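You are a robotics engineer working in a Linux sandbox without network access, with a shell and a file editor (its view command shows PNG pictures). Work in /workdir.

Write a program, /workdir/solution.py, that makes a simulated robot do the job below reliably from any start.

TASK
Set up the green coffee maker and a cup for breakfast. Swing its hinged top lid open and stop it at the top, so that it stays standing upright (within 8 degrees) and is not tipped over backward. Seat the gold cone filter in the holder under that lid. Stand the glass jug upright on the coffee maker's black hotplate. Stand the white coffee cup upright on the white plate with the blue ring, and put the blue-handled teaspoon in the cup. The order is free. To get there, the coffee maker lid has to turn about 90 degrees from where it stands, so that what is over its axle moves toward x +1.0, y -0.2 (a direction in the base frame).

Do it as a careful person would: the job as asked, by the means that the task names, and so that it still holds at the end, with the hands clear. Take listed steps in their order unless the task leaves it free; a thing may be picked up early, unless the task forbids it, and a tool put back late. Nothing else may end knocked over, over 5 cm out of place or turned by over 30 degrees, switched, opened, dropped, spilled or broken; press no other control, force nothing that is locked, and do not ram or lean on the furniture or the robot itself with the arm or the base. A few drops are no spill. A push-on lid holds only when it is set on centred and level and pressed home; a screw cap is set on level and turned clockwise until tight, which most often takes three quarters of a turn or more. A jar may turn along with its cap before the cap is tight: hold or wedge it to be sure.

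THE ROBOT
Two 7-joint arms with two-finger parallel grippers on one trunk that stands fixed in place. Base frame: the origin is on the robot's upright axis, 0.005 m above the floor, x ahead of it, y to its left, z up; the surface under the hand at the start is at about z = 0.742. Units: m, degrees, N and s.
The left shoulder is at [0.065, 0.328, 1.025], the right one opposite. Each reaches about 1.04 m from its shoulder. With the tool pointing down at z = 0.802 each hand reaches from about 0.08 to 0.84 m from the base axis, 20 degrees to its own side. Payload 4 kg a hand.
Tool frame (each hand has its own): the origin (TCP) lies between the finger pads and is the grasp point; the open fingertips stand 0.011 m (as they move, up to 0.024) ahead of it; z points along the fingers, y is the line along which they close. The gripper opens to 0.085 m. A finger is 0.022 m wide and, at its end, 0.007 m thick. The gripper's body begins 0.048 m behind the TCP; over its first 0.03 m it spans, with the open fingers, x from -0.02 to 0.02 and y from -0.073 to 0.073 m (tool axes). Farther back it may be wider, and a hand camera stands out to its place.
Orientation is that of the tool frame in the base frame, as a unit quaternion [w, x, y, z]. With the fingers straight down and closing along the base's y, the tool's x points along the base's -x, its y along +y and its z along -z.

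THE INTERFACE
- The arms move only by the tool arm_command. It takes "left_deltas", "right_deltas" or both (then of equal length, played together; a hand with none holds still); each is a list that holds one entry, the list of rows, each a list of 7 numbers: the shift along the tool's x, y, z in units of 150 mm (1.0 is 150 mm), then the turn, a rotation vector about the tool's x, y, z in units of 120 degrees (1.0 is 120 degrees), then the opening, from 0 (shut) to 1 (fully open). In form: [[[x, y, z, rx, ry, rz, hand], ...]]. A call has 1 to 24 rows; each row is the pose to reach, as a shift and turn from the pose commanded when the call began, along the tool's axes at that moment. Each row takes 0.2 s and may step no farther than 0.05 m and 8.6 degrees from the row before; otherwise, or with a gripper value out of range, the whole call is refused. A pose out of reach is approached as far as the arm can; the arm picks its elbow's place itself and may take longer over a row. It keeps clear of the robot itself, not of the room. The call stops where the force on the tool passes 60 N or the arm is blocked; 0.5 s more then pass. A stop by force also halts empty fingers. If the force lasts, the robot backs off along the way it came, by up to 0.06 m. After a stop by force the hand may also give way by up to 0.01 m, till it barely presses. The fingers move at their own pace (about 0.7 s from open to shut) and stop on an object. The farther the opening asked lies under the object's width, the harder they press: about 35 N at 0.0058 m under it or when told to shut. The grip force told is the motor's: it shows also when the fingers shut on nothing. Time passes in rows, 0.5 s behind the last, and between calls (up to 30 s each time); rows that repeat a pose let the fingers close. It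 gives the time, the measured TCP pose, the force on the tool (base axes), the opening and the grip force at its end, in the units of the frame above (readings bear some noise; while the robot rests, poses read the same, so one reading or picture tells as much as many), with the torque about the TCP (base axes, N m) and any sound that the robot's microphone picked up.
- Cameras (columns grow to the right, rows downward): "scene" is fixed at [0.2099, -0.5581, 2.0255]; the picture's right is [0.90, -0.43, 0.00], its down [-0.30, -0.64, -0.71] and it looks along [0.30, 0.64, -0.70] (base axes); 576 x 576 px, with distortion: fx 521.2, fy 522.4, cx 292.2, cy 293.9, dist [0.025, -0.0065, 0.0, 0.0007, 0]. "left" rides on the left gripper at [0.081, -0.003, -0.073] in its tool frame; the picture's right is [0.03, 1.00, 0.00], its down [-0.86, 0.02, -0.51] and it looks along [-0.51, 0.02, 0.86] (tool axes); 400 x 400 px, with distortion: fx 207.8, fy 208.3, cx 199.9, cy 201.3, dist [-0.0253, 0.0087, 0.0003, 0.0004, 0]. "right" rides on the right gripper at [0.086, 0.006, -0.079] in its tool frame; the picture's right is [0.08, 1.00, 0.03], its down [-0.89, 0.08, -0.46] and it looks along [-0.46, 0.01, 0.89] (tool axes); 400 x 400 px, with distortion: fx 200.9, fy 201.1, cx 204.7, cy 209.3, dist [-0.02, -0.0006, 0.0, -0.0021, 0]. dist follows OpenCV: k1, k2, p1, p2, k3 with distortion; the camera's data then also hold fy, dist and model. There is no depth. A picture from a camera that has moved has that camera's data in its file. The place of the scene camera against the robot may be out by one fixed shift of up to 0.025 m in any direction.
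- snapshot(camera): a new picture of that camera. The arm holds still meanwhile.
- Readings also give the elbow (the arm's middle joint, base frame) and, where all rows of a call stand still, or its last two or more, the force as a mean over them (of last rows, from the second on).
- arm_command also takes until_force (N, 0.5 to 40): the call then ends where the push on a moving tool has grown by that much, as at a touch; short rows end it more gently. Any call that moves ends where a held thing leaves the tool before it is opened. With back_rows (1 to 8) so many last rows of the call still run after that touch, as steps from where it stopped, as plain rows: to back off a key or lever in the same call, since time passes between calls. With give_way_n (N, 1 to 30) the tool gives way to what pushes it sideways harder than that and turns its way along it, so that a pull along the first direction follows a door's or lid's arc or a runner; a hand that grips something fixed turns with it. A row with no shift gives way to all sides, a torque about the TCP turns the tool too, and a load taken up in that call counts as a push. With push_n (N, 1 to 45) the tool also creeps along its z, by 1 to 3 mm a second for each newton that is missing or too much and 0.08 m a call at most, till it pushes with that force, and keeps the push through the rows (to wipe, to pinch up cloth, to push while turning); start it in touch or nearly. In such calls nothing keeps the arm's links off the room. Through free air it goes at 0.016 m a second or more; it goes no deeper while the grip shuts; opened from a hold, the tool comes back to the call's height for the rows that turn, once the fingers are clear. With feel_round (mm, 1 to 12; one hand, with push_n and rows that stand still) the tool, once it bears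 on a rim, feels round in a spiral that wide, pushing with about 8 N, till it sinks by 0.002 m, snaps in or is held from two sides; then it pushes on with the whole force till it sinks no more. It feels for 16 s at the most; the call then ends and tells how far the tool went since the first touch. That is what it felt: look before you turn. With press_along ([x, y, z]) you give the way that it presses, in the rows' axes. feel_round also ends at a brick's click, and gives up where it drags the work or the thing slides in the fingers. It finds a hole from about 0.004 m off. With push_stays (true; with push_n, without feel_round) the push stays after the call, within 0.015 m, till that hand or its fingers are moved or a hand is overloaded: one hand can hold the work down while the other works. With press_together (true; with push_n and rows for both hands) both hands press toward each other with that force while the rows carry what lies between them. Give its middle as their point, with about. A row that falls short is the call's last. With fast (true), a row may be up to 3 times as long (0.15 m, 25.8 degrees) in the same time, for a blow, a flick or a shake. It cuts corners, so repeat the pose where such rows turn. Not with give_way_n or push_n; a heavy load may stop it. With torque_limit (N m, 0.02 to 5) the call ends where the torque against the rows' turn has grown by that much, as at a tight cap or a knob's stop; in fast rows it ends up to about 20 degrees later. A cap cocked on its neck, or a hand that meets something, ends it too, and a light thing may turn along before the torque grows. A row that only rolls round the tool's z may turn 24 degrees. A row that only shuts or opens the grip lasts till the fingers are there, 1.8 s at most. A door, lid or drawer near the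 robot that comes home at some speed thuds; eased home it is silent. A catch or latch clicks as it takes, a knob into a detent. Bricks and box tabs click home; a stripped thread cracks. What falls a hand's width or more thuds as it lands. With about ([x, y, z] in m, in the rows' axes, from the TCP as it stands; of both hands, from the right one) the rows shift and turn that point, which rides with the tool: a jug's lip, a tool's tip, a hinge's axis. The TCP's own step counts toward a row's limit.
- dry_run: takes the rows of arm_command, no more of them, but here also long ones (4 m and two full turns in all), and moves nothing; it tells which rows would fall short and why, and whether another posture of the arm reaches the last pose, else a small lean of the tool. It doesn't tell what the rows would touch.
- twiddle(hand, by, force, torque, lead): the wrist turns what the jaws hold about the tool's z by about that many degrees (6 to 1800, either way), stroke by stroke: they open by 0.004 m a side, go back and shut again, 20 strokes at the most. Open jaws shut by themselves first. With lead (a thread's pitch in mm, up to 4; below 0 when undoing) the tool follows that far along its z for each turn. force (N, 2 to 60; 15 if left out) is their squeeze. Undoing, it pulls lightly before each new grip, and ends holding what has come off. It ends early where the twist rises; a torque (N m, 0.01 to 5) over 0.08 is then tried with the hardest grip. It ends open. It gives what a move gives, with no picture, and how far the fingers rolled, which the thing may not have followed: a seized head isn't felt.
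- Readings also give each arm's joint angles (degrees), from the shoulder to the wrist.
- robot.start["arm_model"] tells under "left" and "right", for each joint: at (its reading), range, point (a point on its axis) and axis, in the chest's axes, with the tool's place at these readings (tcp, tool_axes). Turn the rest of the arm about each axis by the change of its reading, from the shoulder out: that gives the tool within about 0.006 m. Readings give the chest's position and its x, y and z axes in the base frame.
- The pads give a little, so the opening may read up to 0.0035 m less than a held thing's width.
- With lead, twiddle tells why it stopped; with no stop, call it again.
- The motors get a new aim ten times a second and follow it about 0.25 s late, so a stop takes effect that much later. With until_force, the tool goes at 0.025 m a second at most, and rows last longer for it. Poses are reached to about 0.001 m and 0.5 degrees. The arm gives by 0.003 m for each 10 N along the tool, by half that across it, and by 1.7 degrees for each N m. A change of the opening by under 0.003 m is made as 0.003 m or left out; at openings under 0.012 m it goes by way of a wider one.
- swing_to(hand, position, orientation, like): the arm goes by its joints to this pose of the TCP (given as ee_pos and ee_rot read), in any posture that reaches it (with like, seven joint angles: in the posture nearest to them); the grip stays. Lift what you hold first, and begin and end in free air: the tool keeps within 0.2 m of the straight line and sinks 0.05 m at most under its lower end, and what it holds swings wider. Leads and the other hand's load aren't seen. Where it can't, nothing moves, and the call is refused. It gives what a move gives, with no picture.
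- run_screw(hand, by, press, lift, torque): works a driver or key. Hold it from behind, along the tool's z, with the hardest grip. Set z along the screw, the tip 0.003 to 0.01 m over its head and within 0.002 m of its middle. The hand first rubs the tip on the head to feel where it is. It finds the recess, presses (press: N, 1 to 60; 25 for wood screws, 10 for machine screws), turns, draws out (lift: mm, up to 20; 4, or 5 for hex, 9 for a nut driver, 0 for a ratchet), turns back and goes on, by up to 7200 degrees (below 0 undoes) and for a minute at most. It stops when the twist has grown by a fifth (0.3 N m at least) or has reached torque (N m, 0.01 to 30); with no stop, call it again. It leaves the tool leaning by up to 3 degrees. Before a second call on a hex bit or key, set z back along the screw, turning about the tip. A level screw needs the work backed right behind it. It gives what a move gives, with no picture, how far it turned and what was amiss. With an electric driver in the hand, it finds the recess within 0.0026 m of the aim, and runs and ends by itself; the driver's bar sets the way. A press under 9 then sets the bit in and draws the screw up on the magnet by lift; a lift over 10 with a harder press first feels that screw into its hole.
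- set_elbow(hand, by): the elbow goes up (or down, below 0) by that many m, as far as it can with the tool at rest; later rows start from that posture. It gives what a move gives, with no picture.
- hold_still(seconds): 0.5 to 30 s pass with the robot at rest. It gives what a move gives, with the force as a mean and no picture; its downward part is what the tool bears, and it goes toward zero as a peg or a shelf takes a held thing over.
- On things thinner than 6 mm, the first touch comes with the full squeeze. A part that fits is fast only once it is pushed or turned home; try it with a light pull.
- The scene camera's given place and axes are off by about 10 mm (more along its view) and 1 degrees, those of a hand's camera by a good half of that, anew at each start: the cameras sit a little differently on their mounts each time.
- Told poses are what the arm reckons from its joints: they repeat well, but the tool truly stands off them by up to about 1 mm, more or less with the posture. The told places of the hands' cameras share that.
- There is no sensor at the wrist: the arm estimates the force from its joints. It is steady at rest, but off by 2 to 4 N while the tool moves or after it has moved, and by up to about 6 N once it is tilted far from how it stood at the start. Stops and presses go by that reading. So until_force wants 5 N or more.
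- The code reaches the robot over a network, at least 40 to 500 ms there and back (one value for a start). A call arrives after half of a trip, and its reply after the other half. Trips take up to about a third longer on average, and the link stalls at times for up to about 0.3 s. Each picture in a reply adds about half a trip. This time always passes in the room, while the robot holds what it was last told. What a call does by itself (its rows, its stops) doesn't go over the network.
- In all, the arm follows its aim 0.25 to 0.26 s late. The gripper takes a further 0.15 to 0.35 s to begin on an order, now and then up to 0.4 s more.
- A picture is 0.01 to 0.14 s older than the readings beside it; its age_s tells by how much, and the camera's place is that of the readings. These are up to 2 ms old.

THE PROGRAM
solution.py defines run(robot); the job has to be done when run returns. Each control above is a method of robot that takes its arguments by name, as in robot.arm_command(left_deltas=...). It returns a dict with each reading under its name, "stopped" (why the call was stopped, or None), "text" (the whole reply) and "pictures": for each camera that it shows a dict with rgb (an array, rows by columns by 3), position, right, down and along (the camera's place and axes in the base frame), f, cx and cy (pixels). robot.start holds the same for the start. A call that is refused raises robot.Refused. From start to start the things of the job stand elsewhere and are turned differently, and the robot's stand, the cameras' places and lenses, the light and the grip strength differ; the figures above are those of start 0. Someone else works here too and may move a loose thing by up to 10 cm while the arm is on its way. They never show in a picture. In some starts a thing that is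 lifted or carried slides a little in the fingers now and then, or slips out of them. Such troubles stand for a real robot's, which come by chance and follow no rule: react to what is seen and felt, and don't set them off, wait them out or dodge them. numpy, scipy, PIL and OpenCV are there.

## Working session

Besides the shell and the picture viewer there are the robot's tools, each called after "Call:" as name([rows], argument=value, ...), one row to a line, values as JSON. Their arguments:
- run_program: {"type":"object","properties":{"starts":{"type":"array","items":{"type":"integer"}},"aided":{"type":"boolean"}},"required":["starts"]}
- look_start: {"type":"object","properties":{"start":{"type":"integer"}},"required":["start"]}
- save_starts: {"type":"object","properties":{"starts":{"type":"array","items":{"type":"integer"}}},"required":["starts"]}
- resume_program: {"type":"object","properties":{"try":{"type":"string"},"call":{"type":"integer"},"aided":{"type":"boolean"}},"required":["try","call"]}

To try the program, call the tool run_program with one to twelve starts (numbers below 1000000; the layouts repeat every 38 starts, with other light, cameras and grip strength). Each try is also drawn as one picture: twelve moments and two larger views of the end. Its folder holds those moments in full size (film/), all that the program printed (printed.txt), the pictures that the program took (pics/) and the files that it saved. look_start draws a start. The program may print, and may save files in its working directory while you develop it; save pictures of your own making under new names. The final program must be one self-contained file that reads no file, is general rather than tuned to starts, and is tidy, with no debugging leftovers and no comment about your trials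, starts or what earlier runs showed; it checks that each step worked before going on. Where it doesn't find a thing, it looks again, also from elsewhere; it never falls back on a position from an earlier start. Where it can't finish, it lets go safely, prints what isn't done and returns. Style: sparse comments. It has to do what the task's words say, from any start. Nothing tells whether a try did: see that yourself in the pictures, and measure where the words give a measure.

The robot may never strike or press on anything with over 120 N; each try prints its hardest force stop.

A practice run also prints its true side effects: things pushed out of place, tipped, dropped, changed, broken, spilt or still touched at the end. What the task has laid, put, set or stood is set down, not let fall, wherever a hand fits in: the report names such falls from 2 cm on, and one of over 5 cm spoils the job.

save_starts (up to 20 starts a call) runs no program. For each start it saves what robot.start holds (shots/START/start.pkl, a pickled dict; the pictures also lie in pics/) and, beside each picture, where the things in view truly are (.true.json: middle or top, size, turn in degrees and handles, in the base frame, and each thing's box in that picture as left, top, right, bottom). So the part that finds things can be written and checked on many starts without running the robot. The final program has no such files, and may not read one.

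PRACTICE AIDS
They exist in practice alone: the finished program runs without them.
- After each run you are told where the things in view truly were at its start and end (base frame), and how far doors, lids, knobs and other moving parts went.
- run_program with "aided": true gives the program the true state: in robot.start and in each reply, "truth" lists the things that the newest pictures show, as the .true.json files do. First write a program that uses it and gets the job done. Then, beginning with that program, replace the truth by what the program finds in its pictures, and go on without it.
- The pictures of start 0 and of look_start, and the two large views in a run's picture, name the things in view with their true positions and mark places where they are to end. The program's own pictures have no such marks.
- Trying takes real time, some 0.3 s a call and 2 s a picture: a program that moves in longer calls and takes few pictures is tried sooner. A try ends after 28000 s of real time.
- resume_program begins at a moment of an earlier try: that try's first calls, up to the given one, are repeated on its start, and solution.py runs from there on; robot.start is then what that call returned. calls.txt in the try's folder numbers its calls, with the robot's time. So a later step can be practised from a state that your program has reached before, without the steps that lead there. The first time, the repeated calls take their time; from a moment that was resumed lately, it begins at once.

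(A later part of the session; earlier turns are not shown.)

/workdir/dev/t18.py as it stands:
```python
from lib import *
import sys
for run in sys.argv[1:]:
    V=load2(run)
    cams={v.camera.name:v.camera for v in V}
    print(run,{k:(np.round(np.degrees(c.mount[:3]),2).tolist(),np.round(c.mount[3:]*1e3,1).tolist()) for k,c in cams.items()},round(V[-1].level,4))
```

Call:
run_program(starts=[108,102,109,110,111,112,113,114,115,116], aided=true)

```text
start 108: the program ran to its end; ended at 301 s after 176 calls; force stops 0; side effects: none; picture: runs/021_start108/film.png
truly, at the start (base frame, m): coffee maker lid middle [0.693, 0.096, 1.214], turned to -0.0 degrees (shut 0.0, open 100.0); coffee filter middle [0.465, -0.146, 0.954], turned -91.0 degrees; coffee jug middle [0.451, 0.221, 0.97], turned -111.0 degrees; coffee maker hotplate top [0.644, 0.098, 0.93], turned -93.0 degrees; coffee cup middle [0.73, -0.063, 0.929], turned 85.0 degrees; side plate middle [0.443, 0.024, 0.911], turned -79.0 degrees; teaspoon middle [0.616, -0.087, 0.904], turned -47.0 degrees; coffee cup1 top [0.729, -0.077, 0.904], turned 85.0 degrees; hob plus key middle [0.384, 0.412, 0.872], slid to -0.0 (shut 0.0, open 0.002); hob minus key middle [0.383, 0.462, 0.872], slid to -0.0 (shut 0.0, open 0.002); small front ring key middle [0.38, 0.551, 0.872], slid to -0.0 (shut 0.0, open 0.002); large back ring key middle [0.379, 0.613, 0.872], slid to -0.0 (shut 0.0, open 0.002); oven temperature dial middle [0.315, 0.446, 0.768], turned to 0.0 degrees (shut 0.0, open 300.0); coffee maker switch middle [0.562, 0.05, 0.916], turned to -10.0 degrees (shut -10.0, open 10.0); small back ring key middle [0.377, 0.675, 0.872], slid to -0.0 (shut 0.0, open 0.002);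 coffee maker middle [0.693, 0.096, 1.053], turned -93.0 degrees
truly, at the end (base frame, m): coffee maker lid middle [0.825, 0.09, 1.344], turned to 89.6 degrees (shut 0.0, open 100.0); coffee filter middle [0.643, 0.099, 1.146], turned -45.0 degrees; coffee jug middle [0.619, 0.092, 1.0], turned -168.0 degrees; coffee maker hotplate top [0.644, 0.098, 0.93], turned -93.0 degrees; coffee cup middle [0.444, 0.037, 0.938], turned 85.0 degrees; side plate middle [0.443, 0.024, 0.911], turned -79.0 degrees; teaspoon middle [0.42, 0.043, 0.968], turned -41.0 degrees; coffee cup1 top [0.443, 0.022, 0.913], turned 85.0 degrees; hob plus key middle [0.384, 0.412, 0.872], slid to -0.0 (shut 0.0, open 0.002); hob minus key middle [0.383, 0.462, 0.872], slid to -0.0 (shut 0.0, open 0.002)
truly, parts that move: coffee maker lid turns from 0 (shut) to 100 (open) degrees: -0 at the start, -0 to 89.6 on the way, 89.6 at the end; hob plus key slides from 0 (shut) to 2 (open) mm: -0 at the start, -0 to -0 on the way, -0 at the end; hob minus key slides from 0 (shut) to 2 (open) mm: -0 at the start, -0 to -0 on the way, -0 at the end; small front ring key slides from 0 (shut) to 2 (open) mm: -0 at the start, -0 to -0 on the way, -0 at the end; large back ring key slides from 0 (shut) to 2 (open) mm: -0 at the start, -0 to -0 on the way, -0 at the end; oven temperature dial turns from 0 (shut) to 300 (open) degrees: 0 at the start, 0 to 0 on the way, 0 at the end; coffee maker switch turns from -10 (shut) to 10 (open) degrees: -10 at the start, -10 to -10 on the way, -10 at the end; small back ring key slides from 0 (shut) to 2 (open) mm: -0 at the start, -0 to -0 on the way, -0 at the end
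145 ROWS right False [ 20.  33. -44.  62. -57. -46.  85.] [ 20.  10. -15.  77. -47.  -6.  78.]
201 ROWS left False [ 11. -38.  37. 109. -25.  73.  61.] [ 20. -17.  19.  92. -41.  33.  62.]
204 ROWS left False [ 21. -17.  20.  92. -40.  33.  61.] [ 28.   5.   2.  75. -57.  -6.  63.]
206 ROWS left False [ 35.   4.  10.  76. -54.  -6.  60.] [ 36.  26. -16.  59. -73. -46.  65.]
300 All done.

start 102: the program ran to its end; ended at 300 s after 173 calls; force stops 0; side effects: none; picture: runs/021_start102/film.png
truly, at the start (base frame, m): coffee maker lid middle [0.7, 0.093, 1.206], turned to -0.0 degrees (shut 0.0, open 100.0); coffee filter middle [0.485, -0.171, 0.947], turned 100.0 degrees; filter holder top [0.647, 0.094, 1.085], turned -91.0 degrees; coffee jug middle [0.449, 0.243, 0.963], turned 99.0 degrees; coffee maker hotplate top [0.651, 0.094, 0.923], turned -91.0 degrees; coffee cup middle [0.652, -0.057, 0.92], turned -161.0 degrees; side plate middle [0.438, 0.019, 0.904], turned -69.0 degrees; teaspoon middle [0.725, -0.17, 0.897], turned 176.0 degrees; coffee cup1 top [0.664, -0.053, 0.897], turned -161.0 degrees; hob plus key middle [0.385, 0.402, 0.865], slid to -0.0 (shut 0.0, open 0.002); hob minus key middle [0.383, 0.452, 0.865], slid to -0.0 (shut 0.0, open 0.002); small front ring key middle [0.379, 0.541, 0.865], slid to -0.0 (shut 0.0, open 0.002); large back ring key middle [0.376, 0.603, 0.865], slid to -0.0 (shut 0.0, open 0.002); oven temperature dial middle [0.316, 0.435, 0.761], turned to 0.0 degrees (shut 0.0, open 300.0); coffee maker switch middle [0.57, 0.044, 0.909], turned to -10.0 degrees (shut -10.0, open 10.0); small back ring key middle [0.373, 0.665, 0.865], slid to -0.0 (shut 0.0, open 0.002)
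truly, at the end (base frame, m): coffee maker lid middle [0.832, 0.089, 1.337], turned to 89.4 degrees (shut 0.0, open 100.0); coffee filter middle [0.651, 0.095, 1.139], turned 151.0 degrees; coffee jug middle [0.638, 0.115, 0.993], turned 119.0 degrees; coffee maker hotplate top [0.651, 0.094, 0.923], turned -91.0 degrees; coffee cup middle [0.426, 0.015, 0.929], turned -161.0 degrees; side plate middle [0.438, 0.019, 0.904], turned -69.0 degrees; teaspoon middle [0.468, 0.02, 0.958], turned -179.0 degrees; coffee cup1 top [0.439, 0.02, 0.905], turned -161.0 degrees; hob plus key middle [0.385, 0.402, 0.865], slid to -0.0 (shut 0.0, open 0.002); hob minus key middle [0.383, 0.452, 0.865], slid to -0.0 (shut 0.0, open 0.002); small front ring key middle [0.379, 0.541, 0.865], slid to -0.0 (shut 0.0, open 0.002)
truly, parts that move: coffee maker lid turns from 0 (shut) to 100 (open) degrees: -0 at the start, -0 to 89.4 on the way, 89.4 at the end; hob plus key slides from 0 (shut) to 2 (open) mm: -0 at the start, -0 to -0 on the way, -0 at the end; hob minus key slides from 0 (shut) to 2 (open) mm: -0 at the start, -0 to -0 on the way, -0 at the end; small front ring key slides from 0 (shut) to 2 (open) mm: -0 at the start, -0 to -0 on the way, -0 at the end; large back ring key slides from 0 (shut) to 2 (open) mm: -0 at the start, -0 to -0 on the way, -0 at the end; oven temperature dial turns from 0 (shut) to 300 (open) degrees: 0 at the start, 0 to 0 on the way, 0 at the end; coffee maker switch turns from -10 (shut) to 10 (open) degrees: -10 at the start, -10 to -10 on the way, -10 at the end; small back ring key slides from 0 (shut) to 2 (open) mm: -0 at the start, -0 to -0 on the way, -0 at the end
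140 ROWS right False [ 18.  33. -46.  63. -55. -43.  83.] [ 19.  11. -16.  77. -45.  -4.  77.]
299 All done.

start 109: the program ran to its end; ended at 361 s after 234 calls; force stops 0; side effects: none; picture: runs/021_start109/film.png
truly, at the start (base frame, m): coffee maker lid middle [0.698, 0.102, 1.221], turned to -0.0 degrees (shut 0.0, open 100.0); coffee filter middle [0.425, -0.169, 0.962], turned 66.0 degrees; coffee jug middle [0.466, 0.219, 0.977], turned -8.0 degrees; coffee maker hotplate top [0.649, 0.101, 0.938], turned -90.0 degrees; coffee cup middle [0.691, -0.051, 0.937], turned -8.0 degrees; side plate middle [0.42, 0.043, 0.919], turned 9.0 degrees; teaspoon middle [0.645, -0.162, 0.912], turned -178.0 degrees; coffee cup1 top [0.676, -0.049, 0.912], turned -8.0 degrees; hob plus key middle [0.374, 0.403, 0.88], slid to -0.0 (shut 0.0, open 0.002); hob minus key middle [0.371, 0.453, 0.88], slid to -0.0 (shut 0.0, open 0.002); small front ring key middle [0.364, 0.542, 0.88], slid to -0.0 (shut 0.0, open 0.002); large back ring key middle [0.36, 0.603, 0.88], slid to -0.0 (shut 0.0, open 0.002); oven temperature dial middle [0.304, 0.434, 0.776], turned to 0.0 degrees (shut 0.0, open 300.0); coffee maker switch middle [0.569, 0.049, 0.923], turned to -10.0 degrees (shut -10.0, open 10.0); small back ring key middle [0.356, 0.665, 0.88], slid to -0.0 (shut 0.0, open 0.002); coffee maker middle [0.698, 0.101, 1.06], turned -90.0 degrees
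truly, at the end (base frame, m): coffee maker lid middle [0.83, 0.102, 1.352], turned to 89.7 degrees (shut 0.0, open 100.0); coffee filter middle [0.65, 0.105, 1.154], turned 60.0 degrees; coffee jug middle [0.63, 0.119, 1.007], turned 135.0 degrees; coffee maker hotplate top [0.649, 0.101, 0.938], turned -90.0 degrees; coffee cup middle [0.435, 0.044, 0.946], turned -2.0 degrees; side plate middle [0.42, 0.043, 0.919], turned 9.0 degrees; teaspoon middle [0.452, 0.042, 0.978], turned 179.0 degrees; coffee cup1 top [0.421, 0.044, 0.921], turned -2.0 degrees; hob plus key middle [0.374, 0.403, 0.88], slid to -0.0 (shut 0.0, open 0.002); hob minus key middle [0.371, 0.453, 0.88], slid to -0.0 (shut 0.0, open 0.002); small front ring key middle [0.364, 0.542, 0.88], slid to -0.0 (shut 0.0, open 0.002); large back ring key middle [0.36, 0.603, 0.88], slid to -0.0 (shut 0.0, open 0.002)
truly, parts that move: coffee maker lid turns from 0 (shut) to 100 (open) degrees: -0 at the start, -0 to 89.7 on the way, 89.7 at the end; hob plus key slides from 0 (shut) to 2 (open) mm: -0 at the start, -0 to -0 on the way, -0 at the end; hob minus key slides from 0 (shut) to 2 (open) mm: -0 at the start, -0 to -0 on the way, -0 at the end; small front ring key slides from 0 (shut) to 2 (open) mm: -0 at the start, -0 to -0 on the way, -0 at the end; large back ring key slides from 0 (shut) to 2 (open) mm: -0 at the start, -0 to -0 on the way, -0 at the end; oven temperature dial turns from 0 (shut) to 300 (open) degrees: 0 at the start, 0 to 0 on the way, 0 at the end; coffee maker switch turns from -10 (shut) to 10 (open) degrees: -10 at the start, -10 to -10 on the way, -10 at the end; small back ring key slides from 0 (shut) to 2 (open) mm: -0 at the start, -0 to -0 on the way, -0 at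 the end
178 ROWS right False [ 18.  34. -49.  59. -57. -43.  88.] [ 19.  11. -18.  75. -46.  -4.  80.]
260 cup: it has slipped out of the fingers
360 All done.

start 110: the program ran to its end; ended at 333 s after 213 calls; force stops 0; side effects: none; picture: runs/021_start110/film.png
truly, at the start (base frame, m): coffee maker lid middle [0.657, -0.001, 1.216], turned to -0.0 degrees (shut 0.0, open 100.0); coffee filter middle [0.418, -0.209, 0.957], turned 177.0 degrees; coffee jug middle [0.438, 0.146, 0.972], turned -14.0 degrees; coffee maker hotplate top [0.608, 0.006, 0.933], turned -99.0 degrees; coffee cup middle [0.629, -0.151, 0.932], turned -47.0 degrees; side plate middle [0.399, -0.032, 0.914], turned -100.0 degrees; teaspoon middle [0.617, -0.249, 0.907], turned -3.0 degrees; coffee cup1 top [0.619, -0.141, 0.907], turned -47.0 degrees; hob plus key middle [0.384, 0.347, 0.875], slid to -0.0 (shut 0.0, open 0.002); hob minus key middle [0.388, 0.397, 0.875], slid to -0.0 (shut 0.0, open 0.002); small front ring key middle [0.396, 0.485, 0.875], slid to -0.0 (shut 0.0, open 0.002); large back ring key middle [0.401, 0.547, 0.875], slid to -0.0 (shut 0.0, open 0.002); oven temperature dial middle [0.32, 0.389, 0.771], turned to 0.0 degrees (shut 0.0, open 300.0); small back ring key middle [0.406, 0.609, 0.875], slid to -0.0 (shut 0.0, open 0.002); coffee maker switch middle [0.521, -0.033, 0.918], turned to -10.0 degrees (shut -10.0, open 10.0); washing-up liquid cap middle [0.774, -0.287, 1.085], turned -95.0 degrees
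truly, at the end (base frame, m): coffee maker lid middle [0.788, -0.021, 1.346], turned to 89.9 degrees (shut 0.0, open 100.0); coffee filter middle [0.607, 0.009, 1.149], turned 165.0 degrees; coffee jug middle [0.598, 0.032, 1.002], turned 112.0 degrees; coffee maker hotplate top [0.608, 0.006, 0.933], turned -99.0 degrees; coffee cup middle [0.407, -0.04, 0.941], turned -53.0 degrees; side plate middle [0.399, -0.032, 0.914], turned -100.0 degrees; teaspoon middle [0.378, -0.007, 0.972], turned -44.0 degrees; coffee cup1 top [0.398, -0.029, 0.916], turned -53.0 degrees; hob plus key middle [0.384, 0.347, 0.875], slid to -0.0 (shut 0.0, open 0.002)
truly, parts that move: coffee maker lid turns from 0 (shut) to 100 (open) degrees: -0 at the start, -0 to 89.9 on the way, 89.9 at the end; hob plus key slides from 0 (shut) to 2 (open) mm: -0 at the start, -0 to -0 on the way, -0 at the end; hob minus key slides from 0 (shut) to 2 (open) mm: -0 at the start, -0 to -0 on the way, -0 at the end; small front ring key slides from 0 (shut) to 2 (open) mm: -0 at the start, -0 to -0 on the way, -0 at the end; large back ring key slides from 0 (shut) to 2 (open) mm: -0 at the start, -0 to -0 on the way, -0 at the end; oven temperature dial turns from 0 (shut) to 300 (open) degrees: 0 at the start, 0 to 0 on the way, 0 at the end; small back ring key slides from 0 (shut) to 2 (open) mm: -0 at the start, -0 to -0 on the way, -0 at the end; coffee maker switch turns from -10 (shut) to 10 (open) degrees: -10 at the start, -10 to -10 on the way, -10 at the end
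66 jug: the jug has been moved
105 jug: it has slipped out of the fingers
113 ROWS left False [ 16. -40.  36. 109. -21.  71.  56.] [ 53. -52.  54.  94. -11.  81.  66.]
115 ROWS left False [ 48. -47.  59.  94. -19.  83.  75.] [ 90. -64.  72.  80.  -1.  90.  77.]
195 ROWS right False [ 22.  18. -25.  78. -62. -43.  72.] [ 22.   1.  -2.  88. -50.  -5.  69.]
333 All done.

start 111: the program ran to its end; ended at 990 s after 563 calls; force stops 0; side effects: none; picture: runs/021_start111/film.png
truly, at the start (base frame, m): coffee maker lid middle [0.712, 0.168, 1.223], turned to -0.0 degrees (shut 0.0, open 100.0); coffee filter middle [0.504, -0.075, 0.964], turned -83.0 degrees; coffee jug middle [0.464, 0.298, 0.979], turned 157.0 degrees; coffee maker hotplate top [0.663, 0.167, 0.94], turned -90.0 degrees; coffee cup middle [0.645, 0.001, 0.936], turned 24.0 degrees; side plate middle [0.452, 0.104, 0.92], turned -76.0 degrees; teaspoon middle [0.761, -0.067, 0.913], turned -95.0 degrees; coffee cup1 top [0.633, -0.004, 0.913], turned 24.0 degrees; hob plus key middle [0.388, 0.468, 0.882], slid to -0.0 (shut 0.0, open 0.002); hob minus key middle [0.384, 0.518, 0.882], slid to -0.0 (shut 0.0, open 0.002); coffee maker switch middle [0.583, 0.115, 0.925], turned to -10.0 degrees (shut -10.0, open 10.0); small front ring key middle [0.378, 0.607, 0.882], slid to -0.0 (shut 0.0, open 0.002); oven temperature dial middle [0.318, 0.499, 0.778], turned to 0.0 degrees (shut 0.0, open 300.0); large back ring key middle [0.373, 0.669, 0.882], slid to -0.0 (shut 0.0, open 0.002); coffee maker middle [0.712, 0.168, 1.062], turned -90.0 degrees
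truly, at the end (base frame, m): coffee maker lid middle [0.846, 0.168, 1.354], turned to 90.3 degrees (shut 0.0, open 100.0); coffee filter middle [0.667, 0.167, 1.156], turned -30.0 degrees; filter holder top [0.659, 0.167, 1.102], turned -90.0 degrees; coffee jug middle [0.642, 0.156, 1.009], turned -149.0 degrees; coffee maker hotplate top [0.663, 0.167, 0.94], turned -90.0 degrees; coffee cup middle [0.465, 0.107, 0.943], turned 11.0 degrees; side plate middle [0.452, 0.104, 0.92], turned -76.0 degrees; teaspoon middle [0.748, -0.052, 0.913], turned -84.0 degrees; coffee cup1 top [0.452, 0.104, 0.921], turned 11.0 degrees; hob plus key middle [0.388, 0.468, 0.882], slid to -0.0 (shut 0.0, open 0.002); hob minus key middle [0.384, 0.518, 0.882], slid to -0.0 (shut 0.0, open 0.002); small front ring key middle [0.378, 0.607, 0.882], slid to -0.0 (shut 0.0, open 0.002)
truly, parts that move: coffee maker lid turns from 0 (shut) to 100 (open) degrees: -0 at the start, -0 to 90.3 on the way, 90.3 at the end; hob plus key slides from 0 (shut) to 2 (open) mm: -0 at the start, -0 to -0 on the way, -0 at the end; hob minus key slides from 0 (shut) to 2 (open) mm: -0 at the start, -0 to -0 on the way, -0 at the end; coffee maker switch turns from -10 (shut) to 10 (open) degrees: -10 at the start, -10 to -10 on the way, -10 at the end; small front ring key slides from 0 (shut) to 2 (open) mm: -0 at the start, -0 to -0 on the way, -0 at the end; oven temperature dial turns from 0 (shut) to 300 (open) degrees: 0 at the start, 0 to 0 on the way, 0 at the end; large back ring key slides from 0 (shut) to 2 (open) mm: -0 at the start, -0 to -0 on the way, -0 at the end; tap spout turns from -20 (shut) to 75 (open) degrees: 0 at the start, 0 to 0 on the way, 0 at the end
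220 ROWS right False [ 20.  40. -40.  57. -32. -32.  60.] [ 20.  15. -12.  73. -30.   3.  62.]
297 cup: the cup has been moved
448 spoon: the jug has been moved
988 Not done: the spoon is to be in the cup

start 112: the program ran to its end; ended at 334 s after 206 calls; force stops 0; side effects: none; picture: runs/021_start112/film.png
truly, at the start (base frame, m): coffee maker lid middle [0.644, 0.088, 1.216], turned to -0.0 degrees (shut 0.0, open 100.0); coffee filter middle [0.371, -0.144, 0.956], turned 81.0 degrees; coffee jug middle [0.4, 0.253, 0.972], turned -11.0 degrees; coffee maker hotplate top [0.595, 0.096, 0.932], turned -99.0 degrees; coffee cup middle [0.606, -0.068, 0.928], turned 69.0 degrees; side plate middle [0.383, 0.072, 0.912], turned -78.0 degrees; teaspoon middle [0.577, -0.177, 0.906], turned -173.0 degrees; coffee cup1 top [0.602, -0.08, 0.906], turned 69.0 degrees; hob plus key middle [0.373, 0.437, 0.875], slid to -0.0 (shut 0.0, open 0.002); hob minus key middle [0.377, 0.487, 0.875], slid to -0.0 (shut 0.0, open 0.002); small front ring key middle [0.385, 0.576, 0.875], slid to -0.0 (shut 0.0, open 0.002); tap spout middle [0.659, -0.521, 0.995], turned to 0.0 degrees (shut -20.0, open 75.0); coffee maker switch middle [0.508, 0.057, 0.918], turned to -10.0 degrees (shut -10.0, open 10.0); oven temperature dial middle [0.309, 0.479, 0.77], turned to 0.0 degrees (shut 0.0, open 300.0); large back ring key middle [0.391, 0.637, 0.875], slid to -0.0 (shut 0.0, open 0.002); coffee maker middle [0.644, 0.088, 1.055], turned -99.0 degrees
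truly, at the end (base frame, m): coffee maker lid middle [0.775, 0.067, 1.346], turned to 89.9 degrees (shut 0.0, open 100.0); coffee filter middle [0.594, 0.095, 1.148], turned 46.0 degrees; coffee jug middle [0.581, 0.116, 1.002], turned 126.0 degrees; coffee maker hotplate top [0.595, 0.096, 0.932], turned -99.0 degrees; coffee cup middle [0.388, 0.083, 0.936], turned 68.0 degrees; side plate middle [0.383, 0.072, 0.912], turned -78.0 degrees; teaspoon middle [0.409, 0.08, 0.963], turned -166.0 degrees; coffee cup1 top [0.383, 0.072, 0.914], turned 68.0 degrees; hob plus key middle [0.373, 0.437, 0.875], slid to -0.0 (shut 0.0, open 0.002); hob minus key middle [0.377, 0.487, 0.875], slid to -0.0 (shut 0.0, open 0.002); small front ring key middle [0.385, 0.576, 0.875], slid to -0.0 (shut 0.0, open 0.002); tap spout middle [0.659, -0.521, 0.995], turned to 0.0 degrees (shut -20.0, open 75.0)
truly, parts that move: coffee maker lid turns from 0 (shut) to 100 (open) degrees: -0 at the start, -0 to 89.9 on the way, 89.9 at the end; hob plus key slides from 0 (shut) to 2 (open) mm: -0 at the start, -0 to -0 on the way, -0 at the end; hob minus key slides from 0 (shut) to 2 (open) mm: -0 at the start, -0 to -0 on the way, -0 at the end; small front ring key slides from 0 (shut) to 2 (open) mm: -0 at the start, -0 to -0 on the way, -0 at the end; tap spout turns from -20 (shut) to 75 (open) degrees: 0 at the start, 0 to 0 on the way, 0 at the end; coffee maker switch turns from -10 (shut) to 10 (open) degrees: -10 at the start, -10 to -10 on the way, -10 at the end; oven temperature dial turns from 0 (shut) to 300 (open) degrees: 0 at the start, 0 to 0 on the way, 0 at the end; large back ring key slides from 0 (shut) to 2 (open) mm: -0 at the start, -0 to -0 on the way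, -0 at the end
181 ROWS right False [ 35.  25. -23.  68. -66. -51.  80.] [ 30.   5.  -1.  81. -53. -10.  75.]
182 ROWS right False [ 15.   6. -19.  80. -57. -13.  81.] [ 25. -14.  21.  94. -39.  31.  70.]
333 All done.

start 113: the program ran to its end; ended at 354 s after 231 calls; force stops 0; side effects: none; picture: runs/021_start113/film.png
truly, at the start (base frame, m): coffee maker lid middle [0.684, 0.002, 1.21], turned to -0.0 degrees (shut 0.0, open 100.0); coffee filter middle [0.438, -0.211, 0.95], turned -94.0 degrees; coffee jug middle [0.448, 0.148, 0.966], turned 2.0 degrees; coffee maker hotplate top [0.635, 0.009, 0.926], turned -99.0 degrees; coffee cup middle [0.607, -0.152, 0.925], turned 12.0 degrees; side plate middle [0.441, -0.026, 0.907], turned -93.0 degrees; teaspoon middle [0.595, -0.246, 0.9], turned 5.0 degrees; coffee cup1 top [0.594, -0.155, 0.9], turned 12.0 degrees; hob plus key middle [0.409, 0.348, 0.868], slid to -0.0 (shut 0.0, open 0.002); hob minus key middle [0.413, 0.398, 0.868], slid to -0.0 (shut 0.0, open 0.002); small front ring key middle [0.421, 0.487, 0.868], slid to -0.0 (shut 0.0, open 0.002); large back ring key middle [0.425, 0.549, 0.868], slid to -0.0 (shut 0.0, open 0.002); oven temperature dial middle [0.345, 0.39, 0.764], turned to 0.0 degrees (shut 0.0, open 300.0); small back ring key middle [0.43, 0.611, 0.868], slid to -0.0 (shut 0.0, open 0.002); coffee maker switch middle [0.548, -0.031, 0.912], turned to -10.0 degrees (shut -10.0, open 10.0); large front ring key middle [0.435, 0.672, 0.868], slid to -0.0 (shut 0.0, open 0.002)
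truly, at the end (base frame, m): coffee maker lid middle [0.814, -0.018, 1.34], turned to 89.3 degrees (shut 0.0, open 100.0); coffee filter middle [0.632, 0.01, 1.142], turned -135.0 degrees; filter holder top [0.631, 0.01, 1.088], turned -99.0 degrees; coffee jug middle [0.62, 0.03, 0.996], turned 127.0 degrees; coffee maker hotplate top [0.635, 0.009, 0.926], turned -99.0 degrees; coffee cup middle [0.454, -0.023, 0.933], turned 13.0 degrees; side plate middle [0.441, -0.026, 0.907], turned -93.0 degrees; teaspoon middle [0.42, -0.004, 0.963], turned -40.0 degrees; coffee cup1 top [0.44, -0.027, 0.909], turned 13.0 degrees; hob plus key middle [0.409, 0.348, 0.868], slid to -0.0 (shut 0.0, open 0.002); hob minus key middle [0.413, 0.398, 0.868], slid to -0.0 (shut 0.0, open 0.002); small front ring key middle [0.421, 0.487, 0.868], slid to -0.0 (shut 0.0, open 0.002); large back ring key middle [0.425, 0.549, 0.868], slid to -0.0 (shut 0.0, open 0.002)
truly, parts that move: coffee maker lid turns from 0 (shut) to 100 (open) degrees: -0 at the start, -0 to 89.3 on the way, 89.3 at the end; hob plus key slides from 0 (shut) to 2 (open) mm: -0 at the start, -0 to -0 on the way, -0 at the end; hob minus key slides from 0 (shut) to 2 (open) mm: -0 at the start, -0 to -0 on the way, -0 at the end; small front ring key slides from 0 (shut) to 2 (open) mm: -0 at the start, -0 to -0 on the way, -0 at the end; large back ring key slides from 0 (shut) to 2 (open) mm: -0 at the start, -0 to -0 on the way, -0 at the end; oven temperature dial turns from 0 (shut) to 300 (open) degrees: 0 at the start, 0 to 0 on the way, 0 at the end; small back ring key slides from 0 (shut) to 2 (open) mm: -0 at the start, -0 to -0 on the way, -0 at the end; coffee maker switch turns from -10 (shut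) to 10 (open) degrees: -10 at the start, -10 to -10 on the way, -10 at the end
175 ROWS right False [ 35.  19.  -5.  76. -64. -36.  68.] [ 30.   1.  11.  86. -52.   0.  67.]
304 spoon: it has slipped out of the fingers
353 All done.

start 114: the program ran to its end; ended at 303 s after 203 calls; force stops 0; side effects: none; picture: runs/021_start114/film.png
truly, at the start (base frame, m): coffee maker lid middle [0.665, 0.072, 1.208], turned to -0.0 degrees (shut 0.0, open 100.0); coffee filter middle [0.38, -0.137, 0.949], turned 175.0 degrees; coffee jug middle [0.42, 0.251, 0.965], turned 145.0 degrees; coffee maker hotplate top [0.617, 0.08, 0.925], turned -99.0 degrees; coffee cup middle [0.679, -0.098, 0.921], turned 38.0 degrees; side plate middle [0.418, 0.052, 0.905], turned -79.0 degrees; teaspoon middle [0.597, -0.169, 0.899], turned 9.0 degrees; coffee cup1 top [0.668, -0.106, 0.899], turned 38.0 degrees; hob plus key middle [0.394, 0.421, 0.867], slid to -0.0 (shut 0.0, open 0.002); hob minus key middle [0.399, 0.471, 0.867], slid to -0.0 (shut 0.0, open 0.002); small front ring key middle [0.407, 0.56, 0.867], slid to -0.0 (shut 0.0, open 0.002); large back ring key middle [0.413, 0.622, 0.867], slid to -0.0 (shut 0.0, open 0.002); oven temperature dial middle [0.331, 0.463, 0.763], turned to 0.0 degrees (shut 0.0, open 300.0); tap spout middle [0.679, -0.537, 0.988], turned to 0.0 degrees (shut -20.0, open 75.0); coffee maker switch middle [0.53, 0.041, 0.911], turned to -10.0 degrees (shut -10.0, open 10.0); coffee maker middle [0.665, 0.072, 1.048], turned -99.0 degrees
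truly, at the end (base frame, m): coffee maker lid middle [0.796, 0.051, 1.339], turned to 89.7 degrees (shut 0.0, open 100.0); coffee filter middle [0.619, 0.079, 1.141], turned 179.0 degrees; coffee jug middle [0.602, 0.099, 0.995], turned 127.0 degrees; coffee maker hotplate top [0.617, 0.08, 0.925], turned -99.0 degrees; coffee cup middle [0.428, 0.06, 0.929], turned 38.0 degrees; side plate middle [0.418, 0.052, 0.905], turned -79.0 degrees; teaspoon middle [0.404, 0.028, 0.957], turned 56.0 degrees; coffee cup1 top [0.418, 0.052, 0.907], turned 38.0 degrees; hob plus key middle [0.394, 0.421, 0.867], slid to -0.0 (shut 0.0, open 0.002); hob minus key middle [0.399, 0.471, 0.867], slid to -0.0 (shut 0.0, open 0.002)
truly, parts that move: coffee maker lid turns from 0 (shut) to 100 (open) degrees: -0 at the start, -0 to 89.7 on the way, 89.7 at the end; hob plus key slides from 0 (shut) to 2 (open) mm: -0 at the start, -0 to -0 on the way, -0 at the end; hob minus key slides from 0 (shut) to 2 (open) mm: -0 at the start, -0 to -0 on the way, -0 at the end; small front ring key slides from 0 (shut) to 2 (open) mm: -0 at the start, -0 to -0 on the way, -0 at the end; large back ring key slides from 0 (shut) to 2 (open) mm: -0 at the start, -0 to -0 on the way, -0 at the end; oven temperature dial turns from 0 (shut) to 300 (open) degrees: 0 at the start, 0 to 0 on the way, 0 at the end; tap spout turns from -20 (shut) to 75 (open) degrees: 0 at the start, 0 to 0 on the way, 0 at the end; coffee maker switch turns from -10 (shut) to 10 (open) degrees: -10 at the start, -10 to -10 on the way, -10 at the end
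161 ROWS right False [ 20.  30. -47.  68. -57. -57.  84.] [ 20.   9. -17.  81. -47. -14.  78.]
217 ROWS left False [  -6.   20.  -70.   75. -123.  -75.  118.] [  1.   0. -34.  86. -89. -26.  97.]
220 ROWS left False [-22.   1. -58.  86. -89. -27.  98.] [  8. -20.   1.  98. -55.  22.  77.]
303 All done.

start 115: the program ran to its end; ended at 320 s after 206 calls; force stops 0; side effects: none; picture: runs/021_start115/film.png
truly, at the start (base frame, m): coffee maker lid middle [0.673, 0.062, 1.223], turned to -0.0 degrees (shut 0.0, open 100.0); coffee filter middle [0.439, -0.177, 0.963], turned -87.0 degrees; coffee jug middle [0.432, 0.242, 0.979], turned -38.0 degrees; coffee maker hotplate top [0.624, 0.071, 0.939], turned -100.0 degrees; coffee cup middle [0.6, -0.096, 0.939], turned 138.0 degrees; side plate middle [0.404, 0.041, 0.921], turned -102.0 degrees; teaspoon middle [0.594, -0.197, 0.914], turned -19.0 degrees; coffee cup1 top [0.611, -0.106, 0.914], turned 138.0 degrees; hob plus key middle [0.407, 0.416, 0.882], slid to -0.0 (shut 0.0, open 0.002); hob minus key middle [0.413, 0.466, 0.882], slid to -0.0 (shut 0.0, open 0.002); small front ring key middle [0.422, 0.554, 0.882], slid to -0.0 (shut 0.0, open 0.002); oven temperature dial middle [0.344, 0.459, 0.778], turned to 0.0 degrees (shut 0.0, open 300.0); large back ring key middle [0.429, 0.616, 0.882], slid to -0.0 (shut 0.0, open 0.002); tap spout middle [0.677, -0.546, 1.002], turned to 0.0 degrees (shut -20.0, open 75.0); coffee maker switch middle [0.536, 0.033, 0.925], turned to -10.0 degrees (shut -10.0, open 10.0); small back ring key middle [0.435, 0.677, 0.882], slid to -0.0 (shut 0.0, open 0.002)
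truly, at the end (base frame, m): coffee maker lid middle [0.803, 0.039, 1.353], turned to 89.7 degrees (shut 0.0, open 100.0); coffee filter middle [0.623, 0.072, 1.155], turned -45.0 degrees; coffee jug middle [0.61, 0.092, 1.009], turned 125.0 degrees; coffee maker hotplate top [0.624, 0.071, 0.939], turned -100.0 degrees; coffee cup middle [0.392, 0.052, 0.948], turned 138.0 degrees; side plate middle [0.404, 0.041, 0.921], turned -102.0 degrees; teaspoon middle [0.381, 0.066, 0.98], turned -60.0 degrees; coffee cup1 top [0.403, 0.042, 0.923], turned 138.0 degrees; hob plus key middle [0.407, 0.416, 0.882], slid to -0.0 (shut 0.0, open 0.002); hob minus key middle [0.413, 0.466, 0.882], slid to -0.0 (shut 0.0, open 0.002)
truly, parts that move: coffee maker lid turns from 0 (shut) to 100 (open) degrees: -0 at the start, -0 to 89.7 on the way, 89.7 at the end; hob plus key slides from 0 (shut) to 2 (open) mm: -0 at the start, -0 to -0 on the way, -0 at the end; hob minus key slides from 0 (shut) to 2 (open) mm: -0 at the start, -0 to -0 on the way, -0 at the end; small front ring key slides from 0 (shut) to 2 (open) mm: -0 at the start, -0 to -0 on the way, -0 at the end; oven temperature dial turns from 0 (shut) to 300 (open) degrees: 0 at the start, 0 to 0 on the way, 0 at the end; large back ring key slides from 0 (shut) to 2 (open) mm: -0 at the start, -0 to -0 on the way, -0 at the end; tap spout turns from -20 (shut) to 75 (open) degrees: 0 at the start, 0 to 0 on the way, 0 at the end; coffee maker switch turns from -10 (shut) to 10 (open) degrees: -10 at the start, -10 to -10 on the way, -10 at the end
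140 ROWS right False [ 50. -51.  37. 106.   4.  66.  30.] [ 47. -33.  21. 107. -16.  25.  31.]
143 ROWS right False [ 53. -34.  22. 107.  -6.  25.  21.] [ 45. -14.   5. 107. -37. -15.  32.]
176 ROWS right False [ 36.  25. -15.  65. -70. -46.  81.] [ 31.   5.   4.  79. -55.  -6.  75.]
178 ROWS right False [ 19.   6. -10.  78. -62.  -7.  84.] [ 26. -14.  24.  93. -41.  33.  70.]
319 All done.

start 116: the program ran to its end; ended at 404 s after 220 calls; force stops 0; side effects: none; picture: runs/021_start116/film.png
truly, at the start (base frame, m): coffee maker lid middle [0.649, 0.199, 1.213], turned to -0.0 degrees (shut 0.0, open 100.0); coffee filter middle [0.426, -0.059, 0.954], turned -79.0 degrees; coffee jug middle [0.397, 0.293, 0.97], turned -7.0 degrees; coffee maker hotplate top [0.6, 0.197, 0.93], turned -88.0 degrees; coffee cup middle [0.65, 0.022, 0.926], turned -88.0 degrees; side plate middle [0.405, 0.099, 0.91], turned -100.0 degrees; teaspoon middle [0.587, -0.015, 0.904], turned 91.0 degrees; coffee cup1 top [0.65, 0.035, 0.904], turned -88.0 degrees; hob plus key middle [0.316, 0.49, 0.872], slid to -0.0 (shut 0.0, open 0.002); coffee maker switch middle [0.522, 0.143, 0.916], turned to -10.0 degrees (shut -10.0, open 10.0); hob minus key middle [0.311, 0.539, 0.872], slid to -0.0 (shut 0.0, open 0.002); coffee maker middle [0.649, 0.199, 1.053], turned -88.0 degrees; small front ring key middle [0.302, 0.628, 0.872], slid to -0.0 (shut 0.0, open 0.002); oven temperature dial middle [0.245, 0.519, 0.768], turned to 0.0 degrees (shut 0.0, open 300.0); tap spout middle [0.78, -0.396, 0.993], turned to 0.0 degrees (shut -20.0, open 75.0); utensil drawer middle [0.526, 0.135, 0.773], slid to 0.0 (shut 0.0, open 0.384)
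truly, at the end (base frame, m): coffee maker lid middle [0.782, 0.203, 1.344], turned to 89.9 degrees (shut 0.0, open 100.0); coffee filter middle [0.599, 0.197, 1.146], turned -30.0 degrees; coffee jug middle [0.587, 0.217, 1.0], turned 123.0 degrees; coffee maker hotplate top [0.6, 0.197, 0.93], turned -88.0 degrees; coffee cup middle [0.406, 0.087, 0.935], turned -88.0 degrees; side plate middle [0.405, 0.099, 0.91], turned -100.0 degrees; teaspoon middle [0.419, 0.076, 0.963], turned 119.0 degrees; coffee cup1 top [0.405, 0.1, 0.912], turned -88.0 degrees; hob plus key middle [0.316, 0.49, 0.872], slid to -0.0 (shut 0.0, open 0.002); hob minus key middle [0.311, 0.539, 0.872], slid to -0.0 (shut 0.0, open 0.002)
truly, parts that move: coffee maker lid turns from 0 (shut) to 100 (open) degrees: -0 at the start, -0 to 89.9 on the way, 89.9 at the end; hob plus key slides from 0 (shut) to 2 (open) mm: -0 at the start, -0 to -0 on the way, -0 at the end; coffee maker switch turns from -10 (shut) to 10 (open) degrees: -10 at the start, -10 to -10 on the way, -10 at the end; hob minus key slides from 0 (shut) to 2 (open) mm: -0 at the start, -0 to -0 on the way, -0 at the end; small front ring key slides from 0 (shut) to 2 (open) mm: -0 at the start, -0 to -0 on the way, -0 at the end; oven temperature dial turns from 0 (shut) to 300 (open) degrees: 0 at the start, 0 to 0 on the way, 0 at the end; tap spout turns from -20 (shut) to 75 (open) degrees: 0 at the start, 0 to 0 on the way, 0 at the end; utensil drawer slides from 0 (shut) to 384 (open) mm: 0 at the start, 0 to 0 on the way, 0 at the end
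195 ROWS right False [ 32.  40. -49.  52. -55. -51.  94.] [ 28.  15. -19.  70. -45. -10.  84.]
198 ROWS right False [ 10.  19. -47.  70. -56. -16. 105.] [ 24. -10.  12.  88. -36.  31.  74.]
338 spoon: the spoon has been moved
402 All done.
```

```bash
cd /workdir; grep -v -E " move | grip | lid [0-9-]" runs/021_start111/log.txt | cut -c1-200 | head -75; cd dev;  python t18.py 021_start111
```

```text
  12.4 see 0-5 mak 0.59 e4 0.4s
  53.5 see 0-10 mak 0.61 e1 0.6s
  53.5 plan jug None 0.0s
  53.5 plan jug None 0.0s
  53.5 plan jug None 0.0s
  53.5 plan jug None 0.0s
  53.5 plan jug None 0.0s
  53.5 plan jug None 0.0s
  53.5 plan jug None 0.0s
  53.5 plan jug None 0.0s
  53.5 plan jug None 0.0s
  53.5 plan jug None 0.0s
  53.5 plan jug None 0.0s
  53.5 plan jug None 0.0s
  53.5 plan jug None 0.0s
  53.5 plan jug None 0.0s
  53.5 plan jug None 0.0s
  53.5 plan jug None 0.0s
  53.5 plan jug None 0.0s
  53.5 plan jug None 0.0s
  53.5 plan jug None 0.0s
  53.5 plan jug None 0.0s
  53.5 plan jug None 0.0s
  53.5 plan jug None 0.0s
  53.5 plan jug None 0.0s
  53.5 plan jug None 0.0s
  53.5 plan jug None 0.0s
  53.5 plan jug None 0.0s
  53.5 plan jug None 0.0s
  53.5 plan jug None 0.0s
  53.5 plan jug None 0.0s
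  53.5 plan jug None 0.0s
  53.5 plan jug None 0.2s
  53.5 plan jug None 0.2s
  53.5 plan jug None 0.2s
  53.5 plan jug None 0.2s
  53.5 plan jug None 0.2s
  53.5 plan jug None 0.2s
  53.5 plan jug None 0.2s
  53.5 plan jug None 0.2s
  53.5 plan jug None 0.2s
  53.5 plan jug None 0.2s
  53.5 plan jug None 0.2s
  53.5 plan jug ('left', 0.3, [-1.0, 23.0, -20.0, 67.0, 6.0, 97.0, 165.0]) 0.2s
  53.5 plan jug ('right', np.float64(0.9), [37.0, 35.0, -58.0, 115.0, -63.0, -68.0, 56.0]) 0.0s
  77.7 see 11-13 mak 0.65 e1 pla 0.82 e1 jug 0.85 e1 fil 0.71 e1 cup 0.71 e1 spo 0.71 e1 0.5s
  82.4 see 14-16 mak 0.69 e1 pla 0.82 e1 jug 0.82 e1 fil 0.70 e1 cup 0.69 e1 spo 0.71 e1 0.5s
  86.3 see 17-19 mak 0.68 e1 pla 0.82 e1 jug 0.77 e1 fil 0.70 e1 cup 0.70 e1 spo 0.70 e1 0.5s
  95.9    TRUE coffee jug [0.471, 0.27, 0.989] -141.0 4 0.912
  95.9 see 20-22 mak 0.69 e1 pla 0.80 e0 fil 0.71 e1 cup 0.66 e1 spo 0.71 e1 0.4s
  95.9 held jug sup 0.75 mm 11.0 deg 4.9 e 8 > 3
  98.8    TRUE coffee jug [0.466, 0.272, 0.994] -142.0 1 0.922
  98.8 see 23-25 mak 0.70 e1 pla 0.78 e0 fil 0.72 e1 cup 0.67 e1 spo 0.69 e1 0.4s
  98.8 held jug sup 0.75 mm 1.0 deg 0.4 e 2 > 2
 114.6    TRUE coffee jug [0.466, 0.273, 0.979] -142.0 0 0.91
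 114.6 plan jug ('left', np.float64(1.2), [36.0, 27.0, -50.0, 123.0, -116.0, -105.0, 25.0]) 0.1s
 133.1 see 29-31 mak 0.64 e1 pla 0.66 e1 jug 0.81 e1 fil 0.74 e1 cup 0.64 e1 spo 0.72 e1 0.5s
 137.4 see 32-34 mak 0.68 e1 pla 0.68 e1 jug 0.87 e2 fil 0.76 e1 cup 0.63 e1 spo 0.73 e1 0.5s
 141.2 see 35-37 mak 0.70 e1 pla 0.67 e1 jug 0.87 e2 fil 0.76 e1 cup 0.64 e1 spo 0.73 e1 0.5s
 150.5    TRUE coffee jug [0.51, 0.216, 1.02] -149.0 0 0.95
 150.5 see 38-40 mak 0.66 e1 pla 0.65 e1 fil 0.74 e1 cup 0.71 e1 spo 0.78 e1 0.4s
 150.5 held jug sup 0.86 mm 1.1 deg 0.6 e 1 > 0
 181.4    TRUE coffee jug [0.642, 0.156, 1.009] -149.0 0 0.94
 220.5 !! ROWS right False [ 20.  40. -40.  57. -32. -32.  60.] [ 20.  15. -12.  73. -30.   3.  62.]
 228.5 plan filter ('left', np.float64(0.5), [25.0, 21.0, 9.0, 93.0, -53.0, 59.0, 93.0]) 0.1s
 238.0 see 47-49 mak 0.65 e1 pla 0.59 e1 jug 0.65 e1 fil 0.78 e0 cup 0.67 e1 spo 0.75 e1 0.5s
 242.5 see 50-52 mak 0.63 e1 pla 0.61 e1 jug 0.68 e1 fil 0.79 e0 cup 0.62 e1 spo 0.74 e1 0.5s
 246.6 see 53-55 mak 0.64 e1 pla 0.58 e0 jug 0.67 e1 fil 0.79 e1 cup 0.63 e1 spo 0.73 e1 0.5s
 258.8    TRUE coffee filter [0.665, 0.168, 1.292] -29.0 3 1.235
 258.8 see 56-58 mak 0.62 e1 pla 0.64 e1 jug 0.64 e2 cup 0.68 e1 spo 0.74 e1 0.4s
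 258.8 held filter sup 0.85 mm 3.0 deg 2.4 e 3 > 2
 279.3    TRUE coffee filter [0.667, 0.167, 1.156] -30.0 0 1.102
 279.3 plan cup ('left', 0.0, [42.0, 43.0, -4.0, 55.0, 27.0, 76.0, -78.0]) 0.3s
 296.7    TRUE coffee cup [0.561, -0.031, 0.936] 11.0 0 0.91
 296.7 see 62-64 mak 0.61 e1 pla 0.68 e0 jug 0.71 e2 fil 0.66 e1 cup 0.77 e1 spo 0.86 e1 1.0s
021_start111 {'left': ([-0.11, -0.11, -0.12], [3.1, 0.2, -8.9]), 'right': ([0.55, -0.16, -0.66], [4.6, -0.7, -1.2]), 'scene': ([-0.05, 0.44, 0.31], [12.5, -14.1, -13.2])} 0.9103
```

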